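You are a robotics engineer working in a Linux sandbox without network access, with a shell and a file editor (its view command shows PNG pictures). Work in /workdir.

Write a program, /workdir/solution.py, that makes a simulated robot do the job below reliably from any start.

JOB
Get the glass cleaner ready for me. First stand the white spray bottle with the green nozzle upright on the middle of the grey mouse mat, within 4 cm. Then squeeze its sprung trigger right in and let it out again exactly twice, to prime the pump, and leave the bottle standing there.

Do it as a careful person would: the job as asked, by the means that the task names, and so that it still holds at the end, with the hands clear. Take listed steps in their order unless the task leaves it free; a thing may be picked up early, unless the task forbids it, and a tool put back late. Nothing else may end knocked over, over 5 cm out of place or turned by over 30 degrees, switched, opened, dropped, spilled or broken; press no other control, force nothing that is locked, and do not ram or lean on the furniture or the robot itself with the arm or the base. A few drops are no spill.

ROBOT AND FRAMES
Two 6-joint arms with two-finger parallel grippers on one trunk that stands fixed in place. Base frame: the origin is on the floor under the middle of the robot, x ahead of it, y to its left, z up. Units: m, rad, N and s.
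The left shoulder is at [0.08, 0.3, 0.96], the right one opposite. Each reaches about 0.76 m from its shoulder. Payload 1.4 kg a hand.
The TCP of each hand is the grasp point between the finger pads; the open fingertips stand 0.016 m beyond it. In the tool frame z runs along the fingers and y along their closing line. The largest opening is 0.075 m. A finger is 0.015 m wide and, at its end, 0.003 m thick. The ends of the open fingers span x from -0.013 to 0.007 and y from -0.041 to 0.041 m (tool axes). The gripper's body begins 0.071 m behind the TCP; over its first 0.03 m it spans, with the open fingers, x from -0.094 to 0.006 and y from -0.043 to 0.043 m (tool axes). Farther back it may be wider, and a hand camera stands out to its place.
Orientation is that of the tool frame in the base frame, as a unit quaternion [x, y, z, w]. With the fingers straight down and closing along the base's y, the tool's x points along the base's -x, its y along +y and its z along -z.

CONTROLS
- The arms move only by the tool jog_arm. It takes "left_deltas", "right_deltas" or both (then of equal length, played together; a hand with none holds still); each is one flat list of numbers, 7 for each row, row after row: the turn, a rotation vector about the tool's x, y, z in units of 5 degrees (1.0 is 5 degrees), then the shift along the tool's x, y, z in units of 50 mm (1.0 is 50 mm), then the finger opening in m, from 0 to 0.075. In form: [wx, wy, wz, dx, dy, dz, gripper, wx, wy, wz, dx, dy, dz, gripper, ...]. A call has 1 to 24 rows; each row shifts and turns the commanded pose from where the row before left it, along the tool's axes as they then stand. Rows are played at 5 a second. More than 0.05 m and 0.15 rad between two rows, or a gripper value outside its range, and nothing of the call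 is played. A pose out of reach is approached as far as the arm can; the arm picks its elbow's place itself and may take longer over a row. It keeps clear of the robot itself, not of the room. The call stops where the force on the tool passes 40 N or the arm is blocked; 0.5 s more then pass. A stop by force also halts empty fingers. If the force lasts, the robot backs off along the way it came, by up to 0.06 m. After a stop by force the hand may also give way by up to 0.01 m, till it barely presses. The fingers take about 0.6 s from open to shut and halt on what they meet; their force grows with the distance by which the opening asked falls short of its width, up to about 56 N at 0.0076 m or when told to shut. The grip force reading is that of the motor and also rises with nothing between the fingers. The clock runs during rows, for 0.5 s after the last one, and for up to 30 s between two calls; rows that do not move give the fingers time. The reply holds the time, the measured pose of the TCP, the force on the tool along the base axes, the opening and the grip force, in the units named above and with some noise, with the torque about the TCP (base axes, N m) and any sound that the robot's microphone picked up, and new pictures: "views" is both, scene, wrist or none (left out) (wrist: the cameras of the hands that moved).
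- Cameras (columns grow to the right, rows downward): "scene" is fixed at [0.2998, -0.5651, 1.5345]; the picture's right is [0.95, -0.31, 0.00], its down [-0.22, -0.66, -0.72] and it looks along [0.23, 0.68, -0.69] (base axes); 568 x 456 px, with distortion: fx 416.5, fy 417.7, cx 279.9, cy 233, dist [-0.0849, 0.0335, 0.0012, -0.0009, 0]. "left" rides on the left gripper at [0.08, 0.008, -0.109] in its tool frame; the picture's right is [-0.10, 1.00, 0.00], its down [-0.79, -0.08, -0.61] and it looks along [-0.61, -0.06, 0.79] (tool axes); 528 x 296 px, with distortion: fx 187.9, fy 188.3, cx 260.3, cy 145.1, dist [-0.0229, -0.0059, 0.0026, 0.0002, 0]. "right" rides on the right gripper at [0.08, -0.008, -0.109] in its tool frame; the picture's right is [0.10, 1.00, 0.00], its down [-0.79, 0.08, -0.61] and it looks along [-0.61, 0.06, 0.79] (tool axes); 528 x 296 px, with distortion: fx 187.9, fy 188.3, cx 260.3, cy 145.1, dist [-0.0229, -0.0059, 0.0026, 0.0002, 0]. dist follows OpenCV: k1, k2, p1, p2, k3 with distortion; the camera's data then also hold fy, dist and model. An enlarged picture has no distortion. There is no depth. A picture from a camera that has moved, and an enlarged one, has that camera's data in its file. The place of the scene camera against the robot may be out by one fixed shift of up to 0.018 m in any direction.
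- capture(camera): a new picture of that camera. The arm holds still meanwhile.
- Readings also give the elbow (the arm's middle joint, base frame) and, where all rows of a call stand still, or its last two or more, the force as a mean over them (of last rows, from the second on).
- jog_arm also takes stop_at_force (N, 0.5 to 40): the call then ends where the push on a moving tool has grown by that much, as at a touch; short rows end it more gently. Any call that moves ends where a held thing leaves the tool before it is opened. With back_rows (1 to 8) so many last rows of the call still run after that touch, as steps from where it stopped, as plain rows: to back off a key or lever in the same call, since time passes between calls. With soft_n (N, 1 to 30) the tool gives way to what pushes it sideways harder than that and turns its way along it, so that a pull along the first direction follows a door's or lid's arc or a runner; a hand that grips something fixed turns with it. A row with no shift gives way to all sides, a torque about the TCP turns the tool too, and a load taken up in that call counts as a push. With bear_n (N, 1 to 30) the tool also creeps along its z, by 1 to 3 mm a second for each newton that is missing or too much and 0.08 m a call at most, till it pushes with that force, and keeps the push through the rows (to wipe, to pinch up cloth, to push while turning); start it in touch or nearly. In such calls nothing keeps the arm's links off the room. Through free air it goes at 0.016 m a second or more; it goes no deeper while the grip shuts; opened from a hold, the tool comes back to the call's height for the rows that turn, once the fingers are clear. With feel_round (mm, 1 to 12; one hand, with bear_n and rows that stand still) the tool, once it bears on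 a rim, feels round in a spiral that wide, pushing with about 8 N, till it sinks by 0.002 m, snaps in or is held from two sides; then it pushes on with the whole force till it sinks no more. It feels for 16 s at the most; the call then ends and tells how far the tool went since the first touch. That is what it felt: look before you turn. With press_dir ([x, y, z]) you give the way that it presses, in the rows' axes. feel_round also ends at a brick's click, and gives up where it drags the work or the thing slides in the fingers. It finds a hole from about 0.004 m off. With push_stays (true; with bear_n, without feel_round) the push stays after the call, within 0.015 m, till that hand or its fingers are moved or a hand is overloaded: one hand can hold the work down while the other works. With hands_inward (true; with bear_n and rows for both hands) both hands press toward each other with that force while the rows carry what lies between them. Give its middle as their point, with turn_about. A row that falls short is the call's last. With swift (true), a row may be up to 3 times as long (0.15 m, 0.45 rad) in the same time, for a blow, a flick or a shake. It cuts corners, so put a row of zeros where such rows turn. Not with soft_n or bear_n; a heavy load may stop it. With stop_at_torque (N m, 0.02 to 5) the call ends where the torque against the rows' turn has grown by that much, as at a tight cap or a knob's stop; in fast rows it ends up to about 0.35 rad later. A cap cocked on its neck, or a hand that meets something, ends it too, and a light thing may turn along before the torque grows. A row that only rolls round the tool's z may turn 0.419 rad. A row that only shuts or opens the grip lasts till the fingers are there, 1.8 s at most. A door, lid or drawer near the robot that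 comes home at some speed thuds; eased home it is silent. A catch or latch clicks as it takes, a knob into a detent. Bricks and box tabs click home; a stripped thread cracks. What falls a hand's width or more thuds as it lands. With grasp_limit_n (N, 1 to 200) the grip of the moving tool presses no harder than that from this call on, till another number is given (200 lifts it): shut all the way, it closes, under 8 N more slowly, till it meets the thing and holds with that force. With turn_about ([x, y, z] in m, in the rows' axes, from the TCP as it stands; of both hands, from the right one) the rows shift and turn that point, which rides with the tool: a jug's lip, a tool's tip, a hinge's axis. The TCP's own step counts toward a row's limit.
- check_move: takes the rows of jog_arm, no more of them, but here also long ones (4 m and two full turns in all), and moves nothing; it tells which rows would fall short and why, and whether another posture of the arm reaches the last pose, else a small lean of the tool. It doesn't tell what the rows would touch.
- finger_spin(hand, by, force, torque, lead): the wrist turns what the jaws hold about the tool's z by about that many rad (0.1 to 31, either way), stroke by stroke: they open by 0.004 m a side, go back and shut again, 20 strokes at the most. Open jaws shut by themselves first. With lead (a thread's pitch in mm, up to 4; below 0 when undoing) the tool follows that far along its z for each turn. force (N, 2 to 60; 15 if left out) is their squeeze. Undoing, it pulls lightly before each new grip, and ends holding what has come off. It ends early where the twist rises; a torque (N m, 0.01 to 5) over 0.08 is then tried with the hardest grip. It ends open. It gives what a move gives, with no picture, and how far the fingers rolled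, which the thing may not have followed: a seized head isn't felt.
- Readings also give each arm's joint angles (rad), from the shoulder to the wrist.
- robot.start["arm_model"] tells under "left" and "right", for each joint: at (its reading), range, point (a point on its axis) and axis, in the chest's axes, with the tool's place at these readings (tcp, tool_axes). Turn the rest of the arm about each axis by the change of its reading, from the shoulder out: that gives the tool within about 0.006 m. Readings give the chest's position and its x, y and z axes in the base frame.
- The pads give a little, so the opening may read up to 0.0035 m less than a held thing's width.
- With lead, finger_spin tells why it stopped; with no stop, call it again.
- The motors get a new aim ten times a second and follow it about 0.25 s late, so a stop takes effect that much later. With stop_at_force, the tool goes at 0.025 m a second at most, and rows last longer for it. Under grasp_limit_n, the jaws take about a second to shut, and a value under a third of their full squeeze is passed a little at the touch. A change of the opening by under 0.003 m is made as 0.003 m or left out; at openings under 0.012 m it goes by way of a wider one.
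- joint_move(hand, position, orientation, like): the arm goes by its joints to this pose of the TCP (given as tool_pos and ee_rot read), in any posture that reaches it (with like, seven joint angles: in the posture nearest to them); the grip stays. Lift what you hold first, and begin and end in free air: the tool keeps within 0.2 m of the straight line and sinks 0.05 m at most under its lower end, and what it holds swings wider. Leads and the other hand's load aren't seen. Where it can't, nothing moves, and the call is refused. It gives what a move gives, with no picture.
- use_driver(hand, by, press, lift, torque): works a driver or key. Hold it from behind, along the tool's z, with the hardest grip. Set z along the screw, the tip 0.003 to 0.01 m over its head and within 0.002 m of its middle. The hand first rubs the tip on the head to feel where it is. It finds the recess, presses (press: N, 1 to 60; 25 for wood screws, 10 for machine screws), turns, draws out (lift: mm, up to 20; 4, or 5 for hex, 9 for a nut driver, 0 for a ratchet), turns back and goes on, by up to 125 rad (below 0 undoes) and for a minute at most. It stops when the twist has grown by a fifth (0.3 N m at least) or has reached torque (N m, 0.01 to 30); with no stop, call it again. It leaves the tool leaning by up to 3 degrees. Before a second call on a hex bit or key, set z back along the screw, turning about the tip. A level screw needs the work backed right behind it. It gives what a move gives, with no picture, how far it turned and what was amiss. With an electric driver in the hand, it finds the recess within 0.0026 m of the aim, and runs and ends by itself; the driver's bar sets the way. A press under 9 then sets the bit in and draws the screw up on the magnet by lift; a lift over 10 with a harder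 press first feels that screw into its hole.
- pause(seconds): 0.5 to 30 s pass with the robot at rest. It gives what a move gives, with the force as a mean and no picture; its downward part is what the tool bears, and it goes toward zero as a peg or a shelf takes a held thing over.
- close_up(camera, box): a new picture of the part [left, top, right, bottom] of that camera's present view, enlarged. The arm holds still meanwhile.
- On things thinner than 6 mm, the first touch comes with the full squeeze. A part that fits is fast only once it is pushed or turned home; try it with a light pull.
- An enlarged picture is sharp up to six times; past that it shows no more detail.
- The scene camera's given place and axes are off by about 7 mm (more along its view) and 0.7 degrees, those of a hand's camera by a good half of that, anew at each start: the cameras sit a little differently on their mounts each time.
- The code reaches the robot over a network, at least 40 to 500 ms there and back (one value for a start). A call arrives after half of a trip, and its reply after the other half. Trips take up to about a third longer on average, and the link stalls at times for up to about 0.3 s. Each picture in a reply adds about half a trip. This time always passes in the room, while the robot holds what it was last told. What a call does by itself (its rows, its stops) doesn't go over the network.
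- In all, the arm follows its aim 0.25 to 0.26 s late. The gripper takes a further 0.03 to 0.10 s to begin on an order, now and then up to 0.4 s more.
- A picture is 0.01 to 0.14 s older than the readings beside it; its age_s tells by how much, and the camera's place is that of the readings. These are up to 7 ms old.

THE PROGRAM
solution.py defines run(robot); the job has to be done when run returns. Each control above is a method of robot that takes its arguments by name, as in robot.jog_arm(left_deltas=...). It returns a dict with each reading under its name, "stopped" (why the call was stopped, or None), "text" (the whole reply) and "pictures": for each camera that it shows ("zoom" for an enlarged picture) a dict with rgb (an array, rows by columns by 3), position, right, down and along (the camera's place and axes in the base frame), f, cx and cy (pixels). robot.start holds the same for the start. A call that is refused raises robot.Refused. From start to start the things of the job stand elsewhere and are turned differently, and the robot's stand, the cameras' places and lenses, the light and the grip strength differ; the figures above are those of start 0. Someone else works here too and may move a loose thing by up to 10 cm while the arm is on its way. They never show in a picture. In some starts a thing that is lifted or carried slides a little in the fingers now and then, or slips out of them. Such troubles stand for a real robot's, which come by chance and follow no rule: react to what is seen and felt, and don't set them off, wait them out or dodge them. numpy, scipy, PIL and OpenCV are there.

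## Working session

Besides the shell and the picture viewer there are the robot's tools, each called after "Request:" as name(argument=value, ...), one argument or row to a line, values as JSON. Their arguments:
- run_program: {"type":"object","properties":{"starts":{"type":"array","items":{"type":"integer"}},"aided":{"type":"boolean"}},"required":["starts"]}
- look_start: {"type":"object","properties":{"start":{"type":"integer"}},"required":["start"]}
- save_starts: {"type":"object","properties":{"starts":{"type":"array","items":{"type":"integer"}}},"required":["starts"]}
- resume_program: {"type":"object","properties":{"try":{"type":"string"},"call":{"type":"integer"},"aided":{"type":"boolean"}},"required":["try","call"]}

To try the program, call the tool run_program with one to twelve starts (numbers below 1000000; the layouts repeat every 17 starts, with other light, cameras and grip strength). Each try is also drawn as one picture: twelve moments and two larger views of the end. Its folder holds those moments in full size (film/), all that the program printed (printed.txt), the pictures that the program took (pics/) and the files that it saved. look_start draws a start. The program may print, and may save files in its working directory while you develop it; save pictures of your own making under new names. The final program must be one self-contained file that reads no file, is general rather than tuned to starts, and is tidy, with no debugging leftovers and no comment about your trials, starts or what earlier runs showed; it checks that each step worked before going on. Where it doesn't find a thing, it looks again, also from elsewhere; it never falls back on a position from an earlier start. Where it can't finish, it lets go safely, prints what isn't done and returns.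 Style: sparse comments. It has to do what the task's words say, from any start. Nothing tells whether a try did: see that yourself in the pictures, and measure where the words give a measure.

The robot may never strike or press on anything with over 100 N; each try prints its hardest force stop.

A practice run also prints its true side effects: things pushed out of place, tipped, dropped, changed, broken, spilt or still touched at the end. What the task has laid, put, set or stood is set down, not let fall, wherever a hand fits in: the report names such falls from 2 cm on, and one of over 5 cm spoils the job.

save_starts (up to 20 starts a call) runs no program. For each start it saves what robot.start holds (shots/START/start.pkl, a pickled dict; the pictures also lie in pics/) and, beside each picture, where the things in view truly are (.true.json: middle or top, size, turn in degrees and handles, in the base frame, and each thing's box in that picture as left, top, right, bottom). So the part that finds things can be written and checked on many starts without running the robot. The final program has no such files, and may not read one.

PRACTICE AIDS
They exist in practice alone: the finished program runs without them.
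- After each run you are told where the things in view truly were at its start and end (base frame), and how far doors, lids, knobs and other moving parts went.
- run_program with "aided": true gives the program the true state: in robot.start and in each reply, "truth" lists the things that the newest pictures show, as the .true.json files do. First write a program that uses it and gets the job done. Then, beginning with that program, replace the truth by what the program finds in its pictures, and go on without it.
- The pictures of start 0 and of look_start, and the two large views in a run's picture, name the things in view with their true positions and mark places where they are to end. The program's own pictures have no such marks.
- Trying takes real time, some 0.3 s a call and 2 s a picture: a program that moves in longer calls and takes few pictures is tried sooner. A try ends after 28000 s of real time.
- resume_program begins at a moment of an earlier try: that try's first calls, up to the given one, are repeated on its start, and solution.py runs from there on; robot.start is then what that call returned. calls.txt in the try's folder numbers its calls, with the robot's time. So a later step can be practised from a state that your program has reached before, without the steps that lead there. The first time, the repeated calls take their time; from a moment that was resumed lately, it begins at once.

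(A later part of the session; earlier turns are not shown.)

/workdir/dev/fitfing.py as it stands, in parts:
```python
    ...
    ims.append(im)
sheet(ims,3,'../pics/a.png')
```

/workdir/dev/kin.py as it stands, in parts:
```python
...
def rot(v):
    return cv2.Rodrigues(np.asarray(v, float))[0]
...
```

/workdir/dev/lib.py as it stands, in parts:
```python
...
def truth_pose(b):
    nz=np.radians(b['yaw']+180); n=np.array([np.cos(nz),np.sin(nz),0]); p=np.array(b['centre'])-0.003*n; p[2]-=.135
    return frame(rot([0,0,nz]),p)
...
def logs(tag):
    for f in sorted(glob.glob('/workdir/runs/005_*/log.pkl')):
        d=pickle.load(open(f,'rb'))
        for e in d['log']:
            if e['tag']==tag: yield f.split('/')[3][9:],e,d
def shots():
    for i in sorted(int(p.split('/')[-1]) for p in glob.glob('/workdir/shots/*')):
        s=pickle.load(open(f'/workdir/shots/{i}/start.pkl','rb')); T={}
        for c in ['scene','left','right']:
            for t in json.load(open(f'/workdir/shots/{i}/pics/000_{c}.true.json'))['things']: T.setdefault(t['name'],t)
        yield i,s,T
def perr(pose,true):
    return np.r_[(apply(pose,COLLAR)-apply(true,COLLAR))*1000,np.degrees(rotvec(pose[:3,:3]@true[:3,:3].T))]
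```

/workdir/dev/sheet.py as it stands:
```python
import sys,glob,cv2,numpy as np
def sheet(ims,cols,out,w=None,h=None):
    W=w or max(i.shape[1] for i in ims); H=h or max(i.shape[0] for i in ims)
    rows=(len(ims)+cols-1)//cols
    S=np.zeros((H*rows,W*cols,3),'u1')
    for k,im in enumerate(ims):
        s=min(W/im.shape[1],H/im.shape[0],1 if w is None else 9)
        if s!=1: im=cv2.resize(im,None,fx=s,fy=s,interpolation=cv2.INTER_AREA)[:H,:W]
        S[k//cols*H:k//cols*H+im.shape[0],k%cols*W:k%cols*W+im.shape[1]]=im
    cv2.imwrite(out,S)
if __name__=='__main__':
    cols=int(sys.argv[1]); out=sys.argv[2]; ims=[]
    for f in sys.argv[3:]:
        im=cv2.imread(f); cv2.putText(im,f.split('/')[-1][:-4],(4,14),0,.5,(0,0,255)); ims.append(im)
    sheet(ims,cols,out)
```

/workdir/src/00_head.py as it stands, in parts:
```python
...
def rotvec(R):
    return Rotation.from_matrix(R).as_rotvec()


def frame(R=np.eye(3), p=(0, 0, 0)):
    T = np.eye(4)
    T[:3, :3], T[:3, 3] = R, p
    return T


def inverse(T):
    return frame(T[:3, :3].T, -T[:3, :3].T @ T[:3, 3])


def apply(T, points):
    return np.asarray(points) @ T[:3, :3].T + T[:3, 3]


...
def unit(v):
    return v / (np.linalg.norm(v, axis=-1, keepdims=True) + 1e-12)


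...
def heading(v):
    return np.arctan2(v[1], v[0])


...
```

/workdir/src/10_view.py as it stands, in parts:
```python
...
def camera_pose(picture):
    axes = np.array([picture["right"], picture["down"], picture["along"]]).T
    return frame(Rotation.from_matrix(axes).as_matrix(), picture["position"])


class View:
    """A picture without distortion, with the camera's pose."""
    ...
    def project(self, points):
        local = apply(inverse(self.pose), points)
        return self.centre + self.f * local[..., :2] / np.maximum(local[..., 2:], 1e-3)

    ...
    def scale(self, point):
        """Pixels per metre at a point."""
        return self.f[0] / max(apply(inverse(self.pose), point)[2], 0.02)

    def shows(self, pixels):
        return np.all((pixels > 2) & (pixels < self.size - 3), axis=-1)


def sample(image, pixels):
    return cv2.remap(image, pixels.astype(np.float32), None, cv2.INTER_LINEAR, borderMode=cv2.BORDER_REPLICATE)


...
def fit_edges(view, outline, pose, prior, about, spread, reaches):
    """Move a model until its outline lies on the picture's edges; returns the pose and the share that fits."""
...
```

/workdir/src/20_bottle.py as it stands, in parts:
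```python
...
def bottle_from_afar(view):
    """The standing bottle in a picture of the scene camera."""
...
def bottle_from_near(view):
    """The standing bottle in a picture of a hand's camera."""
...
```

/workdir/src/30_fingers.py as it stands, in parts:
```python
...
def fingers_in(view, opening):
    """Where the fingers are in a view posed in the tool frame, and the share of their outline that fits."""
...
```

View /workdir/pics/a.png

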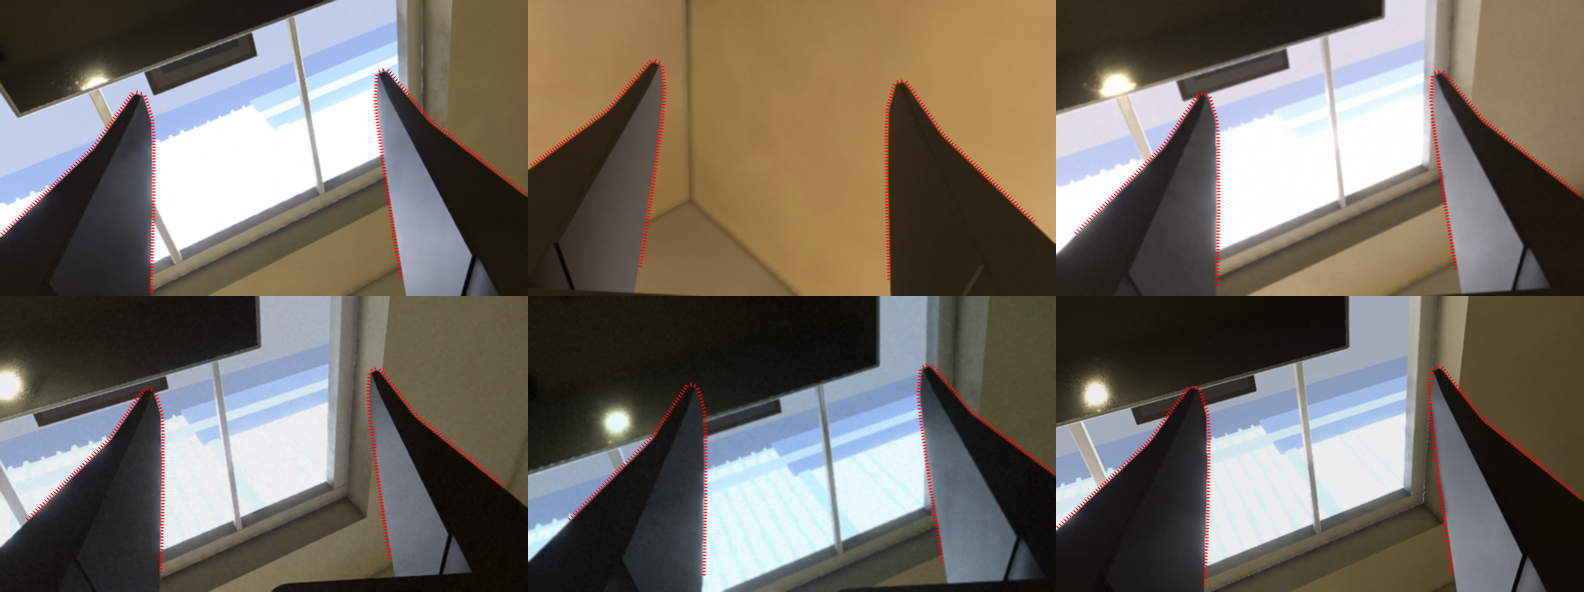

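```bash
cd /workdir/dev && cat t_top.py && cat > t0.py <<'E'
from lib import *
for i,s,T in shots():
    if i<17:
        m=T['mouse mat'];b=T['spray bottle']; print(i,np.array(m['centre']),m['yaw'],m['size'],'|',np.array(b['centre'][:2]),(b['yaw']+360)%360-180, [(k,np.round(t['centre'],2).tolist()) for k,t in T.items() if k in('phone','timer')] )
    if i==0: 
        for k,t in T.items(): print(k,t)
E
python3 t0.py
```

```text
from lib import *
ims=[]
S=[(i,s['pictures']['scene']) for i,s,T in shots()]
for i,p in S[17:41]:
    v=View(p); X,Y=np.meshgrid(np.arange(.9,.2,-.0025),np.arange(.6,-.35,-.0035),indexing='ij')
    im=sample(v.rgb,v.project(np.stack([X,Y,X*0+.803],-1)))[...,::-1].astype('u1').copy(); cv2.putText(im,str(i),(4,20),0,.7,(0,0,255),2); ims.append(im)
sheet(ims,6,'../pics/b.png')
0 [0.511 0.288 0.802] -109.0 [0.23, 0.19, 0.003] | [0.736 0.059] -63.0 [('timer', [0.78, 0.49, 0.82])]
spray bottle {'name': 'spray bottle', 'centre': [0.736, 0.059, 0.935], 'size': [0.111, 0.058, 0.27], 'yaw': 117.0, 'tilt': 0, 'foot_top_z': [0.8, 1.07], 'box': [345, 143, 409, 251]}
mouse mat {'name': 'mouse mat', 'centre': [0.511, 0.288, 0.802], 'size': [0.23, 0.19, 0.003], 'yaw': -109.0, 'tilt': 0, 'foot_top_z': [0.8, 0.803], 'box': [214, 175, 289, 230]}
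spray bottle trigger {'name': 'spray bottle trigger', 'centre': [0.753, 0.026, 1.025], 'handles': [[0.756, 0.02, 1.02]], 'moves': 'turns', 'axis': [0.89, 0.46, 0.0], 'pivot': [0.751, 0.03, 1.048], 'now': -0.0, 'shut_open': [0.0, 20.0], 'box': [391, 165, 399, 184]}
yellow order book cover {'name': 'yellow order book cover', 'centre': [0.651, 0.251, 0.63], 'handles': [[0.722, 0.242, 0.63]], 'moves': 'turns', 'axis': [-0.1, -0.99, 0.0], 'pivot': [0.576, 0.258, 0.63], 'now': -0.0, 'shut_open': [0.0, 185.0], 'box': [274, 217, 335, 267]}
mobile phone {'name': 'mobile phone', 'centre': [0.75, 0.258, 0.805], 'size': [0.081, 0.16, 0.01], 'yaw': -115.0, 'tilt': 0, 'foot_top_z': [0.8, 0.809], 'box': [308, 178, 365, 201]}
yellow order book {'name': 'yellow order book', 'centre': [0.647, 0.25, 0.625], 'size': [0.153, 0.21, 0.011], 'yaw': -6.0, 'tilt': 0, 'foot_top_z': [0.62, 0.631], 'box': [272, 230, 335, 269]}
dial {'name': 'dial', 'centre': [0.78, 0.49, 0.848], 'moves': 'turns', 'axis': [0.0, 0.0, -1.0], 'pivot': [0.78, 0.49, 0.839], 'now': 0.0, 'shut_open': [0.0, 355.0], 'box': [307, 126, 326, 142]}
timer {'name': 'timer', 'centre': [0.78, 0.49, 0.817], 'size': [0.062, 0.062, 0.034], 'yaw': -100.0, 'tilt': 0, 'foot_top_z': [0.8, 0.834], 'box': [307, 137, 326, 151]}
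1 [0.502 0.199 0.802] 88.0 [0.23, 0.19, 0.003] | [ 0.654 -0.092] -6.0 [('timer', [0.78, 0.34, 0.82])]
2 [0.521 0.106 0.802] -97.0 [0.23, 0.19, 0.003] | [ 0.71  -0.129] 0.0 [('timer', [0.78, 0.34, 0.82])]
3 [0.498 0.096 0.802] 105.0 [0.23, 0.19, 0.003] | [ 0.692 -0.116] 30.0 [('timer', [0.78, 0.34, 0.82])]
4 [0.541 0.181 0.802] 24.0 [0.23, 0.19, 0.003] | [ 0.627 -0.145] -76.0 [('timer', [0.83, 0.29, 0.82])]
5 [0.491 0.174 0.802] -107.0 [0.23, 0.19, 0.003] | [ 0.692 -0.049] -36.0 [('timer', [0.78, 0.39, 0.82])]
6 [ 0.444 -0.043  0.802] 92.0 [0.23, 0.19, 0.003] | [ 0.752 -0.185] 94.0 [('timer', [0.73, 0.24, 0.82])]
7 [0.496 0.113 0.802] 144.0 [0.23, 0.19, 0.003] | [ 0.711 -0.118] -25.0 [('timer', [0.78, 0.34, 0.82])]
8 [0.519 0.229 0.802] -109.0 [0.23, 0.19, 0.003] | [ 0.692 -0.104] 68.0 [('timer', [0.78, 0.34, 0.82])]
9 [0.54  0.141 0.802] -88.0 [0.23, 0.19, 0.003] | [ 0.654 -0.14 ] -105.0 [('timer', [0.78, 0.29, 0.82])]
10 [0.554 0.207 0.802] 90.0 [0.23, 0.19, 0.003] | [ 0.677 -0.077] 77.0 [('timer', [0.83, 0.39, 0.82])]
11 [0.58  0.17  0.802] -90.0 [0.23, 0.19, 0.003] | [ 0.729 -0.046] -91.0 [('timer', [0.83, 0.39, 0.82])]
12 [0.519 0.141 0.802] 97.0 [0.23, 0.19, 0.003] | [ 0.694 -0.085] -27.0 [('timer', [0.78, 0.34, 0.82])]
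13 [0.491 0.216 0.802] 44.0 [0.23, 0.19, 0.003] | [ 0.685 -0.082] 10.0 [('timer', [0.78, 0.34, 0.82])]
14 [0.519 0.232 0.802] 79.0 [0.23, 0.19, 0.003] | [ 0.752 -0.033] 49.0 [('timer', [0.78, 0.39, 0.82])]
15 [0.547 0.118 0.802] -98.0 [0.23, 0.19, 0.003] | [ 0.742 -0.036] 75.0 [('timer', [0.83, 0.39, 0.82])]
16 [0.498 0.167 0.802] -120.0 [0.23, 0.19, 0.003] | [ 0.691 -0.103] -16.0 [('timer', [0.78, 0.34, 0.82])]
```

View /workdir/start0/pics/000_scene.png

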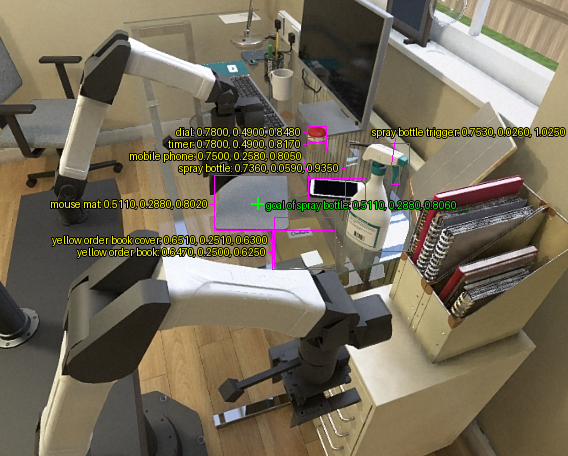

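View /workdir/pics/b.png

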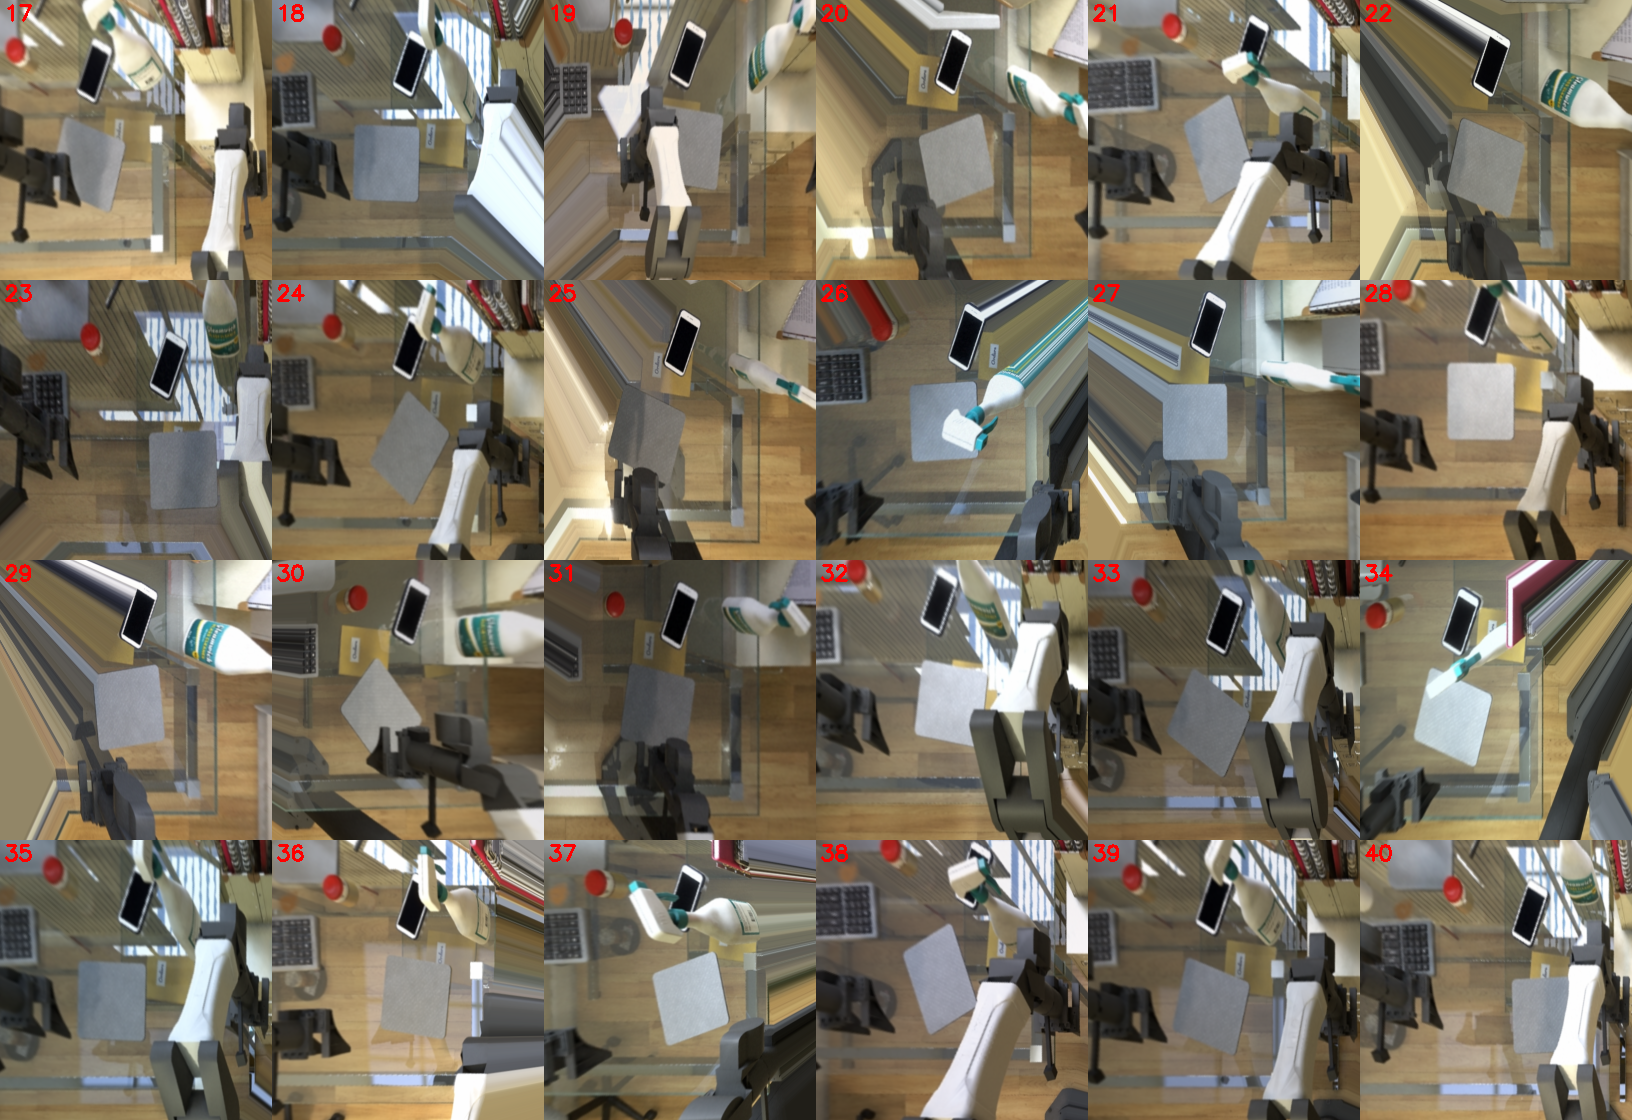

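```bash
cd /workdir && cat > src/25_mat.py <<'E'
# ---------------------------------------------------------------- the mat

def mat_edges(view, pose):
    """Points along the mat's straight edges, with their normals in the picture."""
    corners = np.c_[np.array([(1, 1), (-1, 1), (-1, -1), (1, -1), (1, 1)]) * MAT_SIZE / 2, np.zeros(5)]
    t = np.linspace(0.08, 0.92, 30)[:, None]
    points = np.vstack([a + t * (b - a) for a, b in zip(corners, corners[1:])])
    pixels = view.project(apply(pose, points))
    along = np.repeat(unit(pixels[29::30] - pixels[::30]), 30, axis=0)
    keep = view.shows(pixels) & (apply(inverse(view.pose) @ pose, points)[:, 2] > 0.02)
    return points[keep], along[keep, ::-1] * [1, -1], np.zeros(keep.sum()), np.ones(keep.sum())


def mat_guesses(view):
    """Marks and poses of the mat-sized rectangles that are plain, grey and edged, best first."""
    cell = 5 * MM
    ticks = np.arange(-120, 121) * cell
    grid = np.stack([*np.meshgrid(ticks, ticks), np.zeros((len(ticks),) * 2)], -1)
    shade = np.log(view.rgb + 15) @ np.float32([[0.33, -2.0, -1.5], [0.33, 0, 3.0], [0.33, 2.0, -1.5]])
    length, width = np.round(MAT_SIZE / cell / 2).astype(int)
    guesses = []
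    for yaw in np.arange(0, 180, 4) * DEG:
        plane = frame(rot([0, 0, yaw]), [0.52, 0.1, MAT_TOP])
        world = apply(plane, grid)
        pixels = view.project(world)
        shown = view.shows(pixels) & ((world - view.eye) @ view.pose[:3, 2] > 0.02)
        middle = (np.abs(world[..., 0] - 0.52) < 0.24) & (np.abs(world[..., 1] - 0.1) < 0.42)
        if not (shown & middle).any():
            continue
        top = sample(shade, pixels)
        across, down = (np.linalg.norm(np.roll(top, 1, k) - np.roll(top, -1, k), axis=-1) for k in (1, 0))
        bluer = top[..., 1] - np.median(top[shown & middle, 1])
        plain = shown * np.clip(bluer / 0.15, 0, 1) / (1 + (np.hypot(across, down) / 0.12) ** 4) * (top[..., 0] > 3.9)
        ends = cv2.blur(shown * np.tanh(np.maximum(across - down, 0) / 0.15), (1, 2 * width - 5))
        sides = cv2.blur(shown * np.tanh(np.maximum(down - across, 0) / 0.15), (2 * length - 5, 1))
        edged = sum(np.roll(ends, s * length, 1) + np.roll(sides, s * width, 0) for s in (1, -1)) / 4
        marks = middle * edged * cv2.blur(plain, (2 * length - 3, 2 * width - 3))
        at = np.unravel_index(marks.argmax(), marks.shape)
        guesses.append((np.sqrt(max(marks[at], 0)), frame(plane[:3, :3], world[at])))
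    return sorted(guesses, key=lambda g: -g[0])


def mat_in(view):
    """The mat's pose and a mark from 0 to 1."""
    guesses = mat_guesses(view)
    if not guesses:
        return None, 0.0
    mark, guess = guesses[0]
    reaches = [max(3, int(r * MM * view.scale(guess[:3, 3]))) for r in (10, 8, 6, 5)]
    spread = np.array([0.02, 0.02, 0.001, 0.3 * DEG, 0.3 * DEG, 0.2])
    return fit_edges(view, lambda T: mat_edges(view, T), guess, guess, np.zeros(3), spread, reaches)[0], mark


E
cat > dev/t_mat.py <<'E'
from lib import *
L=[(i,s['pictures']['scene'],T['mouse mat']) for i,s,T in shots() if 'mouse mat' in T]+[('p'+n,e['pic'],d['truth']['mouse mat']) for n,e,d in logs('scene')]
ims=[];out=[]
for i,p,m in L:
    t=time.time(); v=View(p); T,mk=mat_in(v); t=time.time()-t
    G=mat_guesses(v); far=max([g[0] for g in G if gap(g[1][:,3],m['centre'])>.05] or [0])
    e=(T[:2,3]-m['centre'][:2])*1000; ye=(np.degrees(heading(T[:,0]))-m['yaw']+90)%180-90
    out.append(f'{i}: {mk:.2f}/{far:.2f} e{e[0]:.0f},{e[1]:.0f} y{ye:.0f}')
    if mk<.55 or np.hypot(*e)>30 or abs(ye)>5:
        im=v.rgb[...,::-1].astype('u1').copy()
        for q in v.project(apply(T,mat_edges(v,T)[0])): cv2.circle(im,tuple(q.astype(int)),1,(0,0,255),-1)
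        cv2.putText(im,str(i),(4,30),0,1,(0,0,255),2); ims.append(cv2.resize(im,None,fx=.7,fy=.7))
print(' | '.join(out),t)
if ims: sheet(ims[:12],4,'../pics/a.png')
E
cd dev && python3 t_mat.py
```

```text
0: 0.93/0.48 e-1,19 y1 | 1: 0.85/0.62 e2,31 y1 | 2: 0.94/0.51 e-6,-20 y0 | 3: 0.94/0.55 e5,14 y0 | 4: 0.98/0.52 e-2,16 y1 | 5: 0.96/0.47 e8,-12 y1 | 6: 0.85/0.48 e8,6 y-0 | 7: 0.96/0.48 e-11,6 y0 | 8: 0.94/0.00 e-1,-14 y-0 | 9: 0.96/0.54 e13,-7 y0 | 10: 0.75/0.47 e-7,-3 y-0 | 11: 0.94/0.71 e6,-17 y1 | 12: 0.95/0.70 e-2,-28 y0 | 13: 0.93/0.46 e-18,-2 y1 | 14: 0.95/0.48 e-4,1 y-0 | 15: 0.79/0.50 e-19,-9 y1 | 16: 0.95/0.00 e-11,11 y0 | 17: 0.76/0.00 e-21,12 y1 | 18: 0.98/0.45 e-8,4 y0 | 19: 0.77/0.47 e12,-7 y-0 | 20: 0.96/0.49 e0,13 y0 | 21: 0.85/0.65 e-14,-43 y1 | 22: 0.99/0.57 e-9,-11 y-0 | 23: 0.93/0.00 e-18,4 y0 | 24: 0.96/0.49 e-15,8 y-0 | 25: 0.80/0.54 e-4,13 y-1 | 26: 0.86/0.54 e7,13 y1 | 27: 0.94/0.51 e-8,18 y1 | 28: 0.99/0.58 e18,10 y-0 | 29: 0.97/0.46 e13,10 y0 | 30: 0.76/0.54 e22,2 y1 | 31: 0.88/0.60 e11,-28 y0 | 32: 0.86/0.52 e-4,11 y-0 | 33: 0.97/0.00 e-4,14 y-0 | 34: 0.95/0.46 e-3,-11 y1 | 35: 0.99/0.45 e-3,11 y0 | 36: 0.92/0.39 e-11,-5 y-0 | 37: 0.98/0.48 e6,-7 y0 | 38: 0.97/0.50 e13,-12 y0 | 39: 0.98/0.41 e-6,-2 y0 | 40: 0.73/0.62 e18,-5 y0 | 41: 0.99/0.48 e-4,18 y0 | 42: 0.89/0.49 e5,4 y-1 | 43: 0.95/0.51 e8,-10 y1 | 44: 0.97/0.65 e18,32 y0 | 45: 0.80/0.54 e3,19 y0 | 46: 0.95/0.47 e-3,-17 y-0 | 47: 0.97/0.69 e12,25 y0 | 48: 0.94/0.45 e11,-8 y-0 | 49: 0.80/0.62 e25,-4 y1 | 50: 0.93/0.66 e-8,-29 y-0 | 51: 0.89/0.00 e-11,12 y1 | 52: 0.97/0.49 e8,5 y1 | 53: 0.97/0.46 e7,19 y0 | 54: 1.00/0.43 e3,12 y-1 | 55: 0.80/0.45 e15,1 y1 | 56: 0.92/0.45 e6,1 y-0 | p10: 0.75/0.47 e-7,-3 y-0 | p11: 0.96/0.44 e6,-17 y0 | p14: 0.98/0.60 e-4,2 y0 | p15: 0.95/0.48 e-16,-3 y1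 | p16: 0.95/0.42 e-11,11 y0 | p3: 0.96/0.55 e6,14 y0 | p4: 0.99/0.55 e-2,16 y1 | p5: 0.97/0.39 e8,-12 y1 | p6: 0.98/0.48 e8,-1 y-0 | p8: 0.97/0.45 e-1,-14 y-0 | p9: 0.96/0.54 e13,-7 y0 0.5407743453979492
```

View /workdir/pics/a.png

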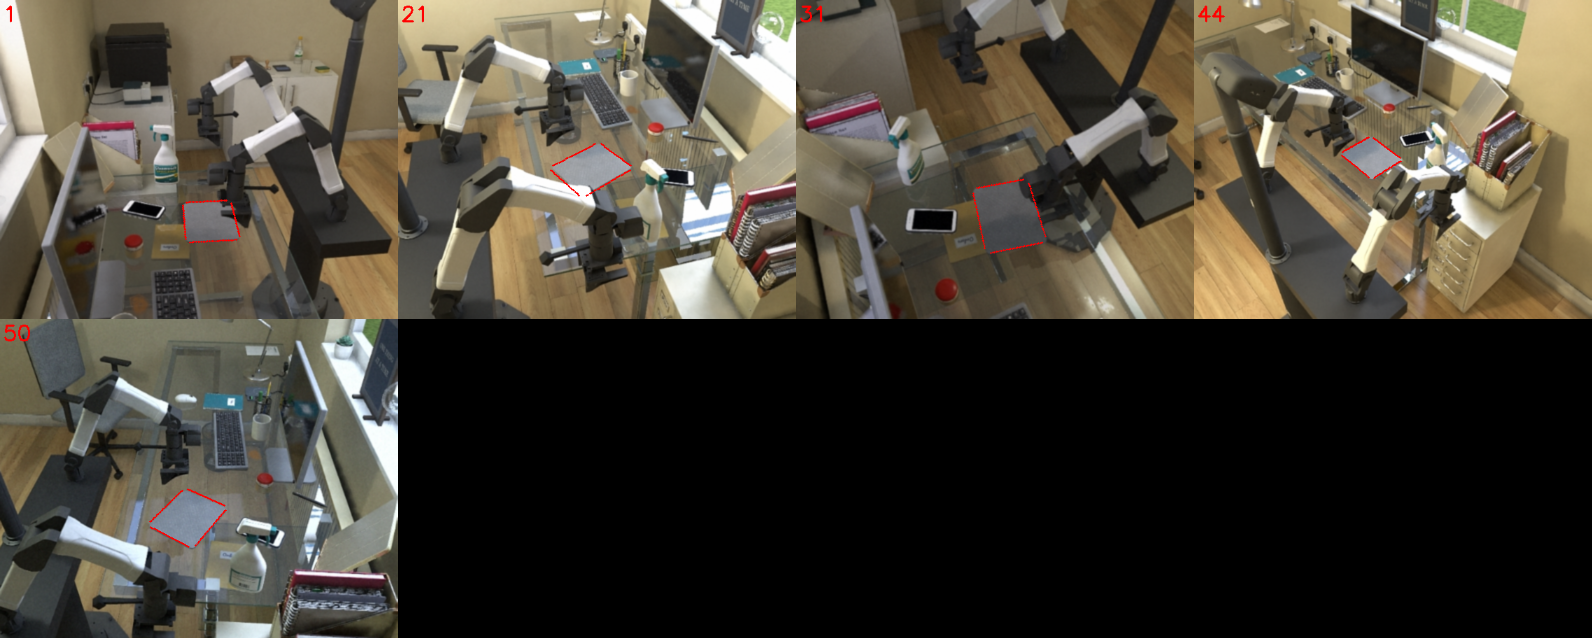

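```bash
cd /workdir/dev && cat > t0.py <<'E'
from lib import *
R=[]
for i,s,T in shots():
    if i==0:
        for k,v in s['arm_model']['left'].items(): print(k,np.array(v) if not isinstance(v,str) else v)
        print([k for k in s.keys()])
    if i<4: print(s['chest position'],s['chest axes'],s['left_tool_pos'],s['right_tool_pos'])
    if 'mouse mat' not in T: continue
    v=View(s['pictures']['scene']); M,mk=mat_in(v); B,bk=bottle_from_afar(v)
    em=(M[:2,3]-T['mouse mat']['centre'][:2])*1000
    if B is None: print(i,'none'); continue
    e=perr(B,truth_pose(T['spray bottle'])); R.append([i,bk,*e[:2],e[5],*(em-e[:2])])
R=np.array(R); print(' | '.join('%d %.2f e%.0f,%.0f y%.0f d%.0f,%.0f'%tuple(r) for r in R))
E
python3 t0.py
```

```text
at [-0.001  0.466  0.     1.626  1.04   1.578 -0.004]
range [[-2.583  3.019]
 [-1.536  2.059]
 [ 0.     0.   ]
 [ 0.035  3.054]
 [-1.536  1.536]
 [ 0.035  3.107]
 [-2.059  2.059]]
point [[ 0.06   0.3   -0.041]
 [ 0.08   0.3    0.   ]
 [ 0.08   0.3    0.   ]
 [ 0.199  0.3    0.236]
 [ 0.441  0.3    0.166]
 [ 0.481  0.3    0.092]
 [ 0.442  0.301  0.056]]
axis [[ 0.     0.    -1.   ]
 [-0.001  1.     0.   ]
 [ 0.     0.     0.   ]
 [-0.001  1.     0.   ]
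 [-0.001  1.     0.   ]
 [ 1.     0.001  0.009]
 [-0.009 -0.007  1.   ]]
slides [False False False False False False False]
tcp [ 0.399  0.302 -0.075]
tool_axes [[-1.     0.003 -0.009]
 [ 0.003  1.     0.007]
 [ 0.009  0.007 -1.   ]]
['stopped', 'text', 'clock', 'left_tool_pos', 'left_ee_rot', 'left_wrist_force', 'left_wrist_torque', 'left_grip_width', 'left_finger_force', 'left_joint angles', 'left_elbow', 'right_tool_pos', 'right_ee_rot', 'right_wrist_force', 'right_wrist_torque', 'right_grip_width', 'right_finger_force', 'right_joint angles', 'right_elbow', 'chest position', 'chest axes', 'pictures', 'arm_model']
[-0.0001, 0.0001, 0.9601] [[1.0, 0.0, 0.0], [0.0, 1.0, 0.0], [0.0, 0.0, 1.0]] [0.3991, 0.3017, 0.8849] [0.3978, -0.3, 0.8846]
[0.0, 0.0, 0.9601] [[1.0, 0.0, 0.0], [0.0, 1.0, 0.0], [0.0, 0.0, 1.0]] [0.3946, 0.3031, 0.89] [0.398, -0.3028, 0.8846]
[0.0001, -0.0002, 0.9599] [[1.0, 0.0, 0.0], [0.0, 1.0, 0.0], [0.0, 0.0, 1.0]] [0.3973, 0.301, 0.8849] [0.3944, -0.2996, 0.8842]
[-0.0, -0.0, 0.96] [[1.0, 0.0, 0.0], [0.0, 1.0, 0.0], [0.0, 0.0, 1.0]] [0.3937, 0.3015, 0.8916] [0.3972, -0.2995, 0.8845]
0 0.86 e3,13 y-1 d-4,6 | 1 0.79 e6,59 y3 d-4,-28 | 2 0.74 e-18,-17 y2 d12,-3 | 3 0.90 e5,26 y3 d1,-12 | 4 0.81 e-2,9 y-0 d-0,7 | 5 0.83 e2,-11 y2 d6,-1 | 6 0.84 e5,-5 y-1 d2,10 | 7 0.73 e-17,-1 y0 d7,7 | 8 0.83 e-7,-16 y-1 d6,2 | 9 0.87 e7,-8 y-1 d6,1 | 10 0.87 e-5,-8 y0 d-3,5 | 11 0.85 e3,-14 y-1 d3,-3 | 12 0.85 e-7,-25 y1 d4,-3 | 13 0.80 e-15,-4 y-0 d-3,2 | 14 0.89 e-2,2 y0 d-1,-0 | 15 0.76 e-24,0 y-1 d5,-9 | 16 0.72 e-16,7 y1 d5,4 | 17 0.75 e-28,8 y1 d7,4 | 18 0.74 e-15,1 y1 d7,3 | 19 0.87 e8,-5 y-1 d4,-2 | 20 0.88 e2,20 y1 d-2,-6 | 21 0.83 e-18,-33 y-4 d4,-9 | 22 0.90 e-7,-17 y1 d-1,6 | 23 0.90 e-15,-1 y-1 d-3,5 | 24 0.75 e-22,1 y-1 d7,7 | 25 0.84 e-3,22 y-1 d-1,-9 | 26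 0.87 e9,6 y-0 d-1,7 | 27 0.85 e-2,40 y1 d-6,-22 | 28 0.79 e15,6 y-1 d3,4 | 29 0.89 e15,8 y0 d-2,2 | 30 0.83 e27,9 y2 d-5,-7 | 31 0.85 e13,-27 y2 d-2,-2 | 32 0.81 e-10,4 y-2 d6,7 | 33 0.84 e-9,7 y1 d5,7 | 34 0.76 e2,-17 y-0 d-4,6 | 35 0.80 e-2,4 y-0 d-1,8 | 36 0.74 e-18,-10 y0 d7,5 | 37 0.87 e2,-6 y1 d4,-1 | 38 0.84 e5,-13 y-1 d8,1 | 39 0.83 e-6,-4 y0 d0,2 | 40 0.78 e7,-3 y-1 d11,-2 | 41 0.87 e2,10 y0 d-6,7 | 42 0.84 e1,12 y-0 d4,-8 | 43 0.86 e5,-9 y-0 d3,-1 | 44 0.76 e16,25 y0 d2,7 | 45 0.83 e3,14 y-0 d1,5 | 46 0.81 e-11,-15 y2 d8,-2 | 47 0.64 e9,16 y0 d3,9 | 48 0.84 e7,10 y3 d4,-18 | 49 0.90 e14,2 y0 d11,-7 | 50 0.82 e-9,-31 y-2 d1,2 | 51 0.81 e-14,9 y-1 d3,3 | 52 0.84 e8,1 y-0 d-0,4 | 53 0.88 e3,21 y3 d3,-2 | 54 0.86 e4,6 y-0 d-1,6 | 55 0.81 e18,12 y-1 d-3,-12 | 56 0.77 e2,-6 y-0 d5,7
```

```bash
cd /workdir/dev && cat > t0.py <<'E'
from lib import *
M={}
for n,e,d in logs('fing'):
    m=inverse(e['T'])@camera_pose(e['pic']); T,s=fingers_in(View(e['pic'],m),.075); M[n,e['side']]=inverse(T)@m
for n,e,d in logs('near'):
    v=View(e['pic'],e['T']@M[n,e['side']]); B,mk=bottle_from_near(v)
    if B is None or mk<.6: print(n,e['side'],'bad',round(mk,2)); continue
    Tt=truth_pose(d['truth']['spray bottle'])@inverse(B)@e['T']; D=inverse(e['T'])@Tt
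    print(n,e['side'],'%.2f'%mk,'dist %.0f'%(1000*gap(e['T'][:,3],B[:,3])),'E',np.degrees(rotvec(D[:3,:3])).round(1),'dp',((Tt[:3,3]-e['T'][:3,3])*1000).round(0),'q',e['q'][[0,3,5]].round(1))
E
python3 t0.py
```

```text
10 right 0.84 dist 145 E [ 0.5  3.1 -2.7] dp [  6.  -5. -23.] q [0.3 2.3 1.6]
10 right 0.65 dist 69 E [ 0.7  2.3 -3.8] dp [  8.  -1. -17.] q [0.6 1.6 2.5]
10 right bad 0.58
10 left 0.83 dist 167 E [-0.2  0.8  6.3] dp [-2.  3. -8.] q [0.6 2.1 1.6]
10 left 0.80 dist 125 E [-0.1  0.6  7. ] dp [-1. -1. -6.] q [0.8 1.6 2.3]
11 right 0.82 dist 142 E [-1.4 -2.5 -2.8] dp [-12.  -2.   4.] q [0.4 2.  1.6]
11 right 0.75 dist 70 E [-1.  -1.6 -1.5] dp [-6. -2.  3.] q [0.6 1.2 2.4]
11 right 0.71 dist 69 E [-0.9 -0.9 -3. ] dp [-13.  -5.   3.] q [0.1 1.3 0.8]
11 left 0.82 dist 165 E [ 0.2  1.3 -2.2] dp [  1.   4. -19.] q [0.5 1.9 1.6]
11 left 0.76 dist 124 E [ 1.5  2.2 -0.4] dp [  2.   5. -12.] q [0.7 1.4 2.3]
14 right 0.74 dist 142 E [ 0.8  0.4 -0.7] dp [  1.  -4. -20.] q [0.4 1.9 1.6]
14 right 0.77 dist 73 E [ 0.3  1.1 -2.6] dp [  1.  -2. -12.] q [0.6 1.1 2.4]
14 right bad 0.46
14 left 0.86 dist 162 E [-1.7 -4.5  0.4] dp [-22.  -1.  18.] q [0.5 1.9 1.6]
14 left 0.84 dist 127 E [ 0.  -4.7 -2.5] dp [-28.   2.  10.] q [0.7 1.3 2.3]
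15 right 0.86 dist 148 E [-0.1  2.8  3.5] dp [  2.  -5. -25.] q [0.4 1.9 1.6]
15 right 0.79 dist 67 E [-2.   2.5  0.6] dp [ 10.  -4. -18.] q [0.6 1.1 2.4]
15 right bad 0.52
15 left 0.82 dist 170 E [-2.2  3.3  1.1] dp [  1.   2. -15.] q [0.5 1.9 1.6]
15 left 0.77 dist 124 E [-2.5  1.4  2.3] dp [  1.  -3. -16.] q [0.7 1.4 2.3]
16 right 0.85 dist 148 E [-1.8  3.9 -4. ] dp [  6.  -7. -30.] q [0.3 2.3 1.6]
16 right 0.67 dist 78 E [ 1.5  3.7 -6. ] dp [  4.   1. -27.] q [0.6 1.6 2.4]
16 right 0.65 dist 63 E [-0.8  2.6  0.7] dp [ 11.  -2. -20.] q [0.1 1.6 0.8]
16 left 0.80 dist 162 E [ 0.3 -1.  -2.8] dp [-4.  3. -6.] q [0.6 2.  1.6]
16 left 0.70 dist 122 E [ 1.2 -0.   0.6] dp [-2.  5. -3.] q [0.8 1.5 2.3]
3 right 0.76 dist 142 E [-1.2 -3.1 -1.9] dp [-14.  -4.  -9.] q [0.3 2.3 1.6]
3 right 0.75 dist 68 E [-1.1 -1.4 -1.2] dp [-4. -3. -2.] q [0.6 1.6 2.4]
3 right bad 0.5
3 left 0.88 dist 163 E [ 0.2 -4.2 -1.2] dp [-20.   2.   9.] q [0.6 1.9 1.6]
3 left 0.81 dist 127 E [-0.3 -3.4 -2.9] dp [-20.  -3.   7.] q [0.8 1.4 2.3]
4 right 0.84 dist 147 E [-2.4 -1.  -1.1] dp [-11.  -2.   5.] q [0.3 2.6 1.6]
4 right 0.80 dist 67 E [-2.7 -1.4  0.2] dp [-3. -2.  3.] q [0.6 2.  2.5]
4 right bad 0.55
4 left 0.79 dist 170 E [-1.7  2.8 -3.9] dp [  5.   7. -20.] q [0.7 2.1 1.6]
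4 left 0.80 dist 118 E [-2.1  1.4 -0.7] dp [  6.   4. -18.] q [0.9 1.6 2.3]
5 right 0.85 dist 148 E [-0.2  3.8 -1.6] dp [  5.  -6. -23.] q [0.4 2.2 1.6]
5 right 0.75 dist 68 E [ 0.1  1.6 -4.8] dp [  8.  -3. -20.] q [0.7 1.5 2.4]
5 right bad 0.53
5 left 0.79 dist 167 E [0.9 1.4 0.3] dp [ 1.  8. -9.] q [0.5 2.1 1.6]
5 left 0.78 dist 125 E [ 0.2 -0.   0.3] dp [ -4.   5. -13.] q [0.8 1.7 2.3]
6 right 0.80 dist 147 E [-0.9 -0.3  1.7] dp [-8. -3.  0.] q [0.2 2.1 1.6]
6 right 0.81 dist 71 E [-1.1 -0.2  2.1] dp [-4. -3. -1.] q [0.4 1.4 2.4]
6 right 0.70 dist 66 E [-0.6 -0.8  1.7] dp [-7. -4. -3.] q [-0.1  1.4  0.8]
6 left 0.84 dist 165 E [-3.4  0.9 -0.8] dp [ -5.  -1. -10.] q [0.6 1.4 1.6]
6 left 0.84 dist 131 E [-3.1  1.   0.4] dp [-9. -1. -9.] q [0.8 0.4 2.2]
8 right 0.89 dist 147 E [-0.9  0.6  1.7] dp [ -4.  -3. -13.] q [0.3 2.3 1.6]
8 right 0.82 dist 64 E [-2.6  0.8  0.2] dp [ 6. -7. -8.] q [0.6 1.6 2.5]
8 right bad 0.54
8 left 0.83 dist 172 E [0.9 6.5 3.5] dp [ 12.   7. -35.] q [0.6 1.9 1.6]
8 left 0.80 dist 121 E [-0.1  5.   7.1] dp [ 16.   5. -32.] q [0.8 1.5 2.3]
9 right 0.86 dist 140 E [ 0.5 -0.4 -1.4] dp [ -1.  -3. -10.] q [0.3 2.4 1.6]
9 right 0.78 dist 76 E [ 0.9  0.6 -2. ] dp [-4.  1. -5.] q [0.6 1.8 2.5]
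9 right 0.62 dist 58 E [0.9 0.3 0.3] dp [ 1.  2. -7.] q [-0.   1.9  0.8]
9 left 0.87 dist 166 E [-1.8  3.   0.4] dp [  6.   4. -23.] q [0.6 2.  1.6]
9 left 0.84 dist 123 E [-1.2  2.4  2.8] dp [  3.   1. -20.] q [0.9 1.5 2.3]
```

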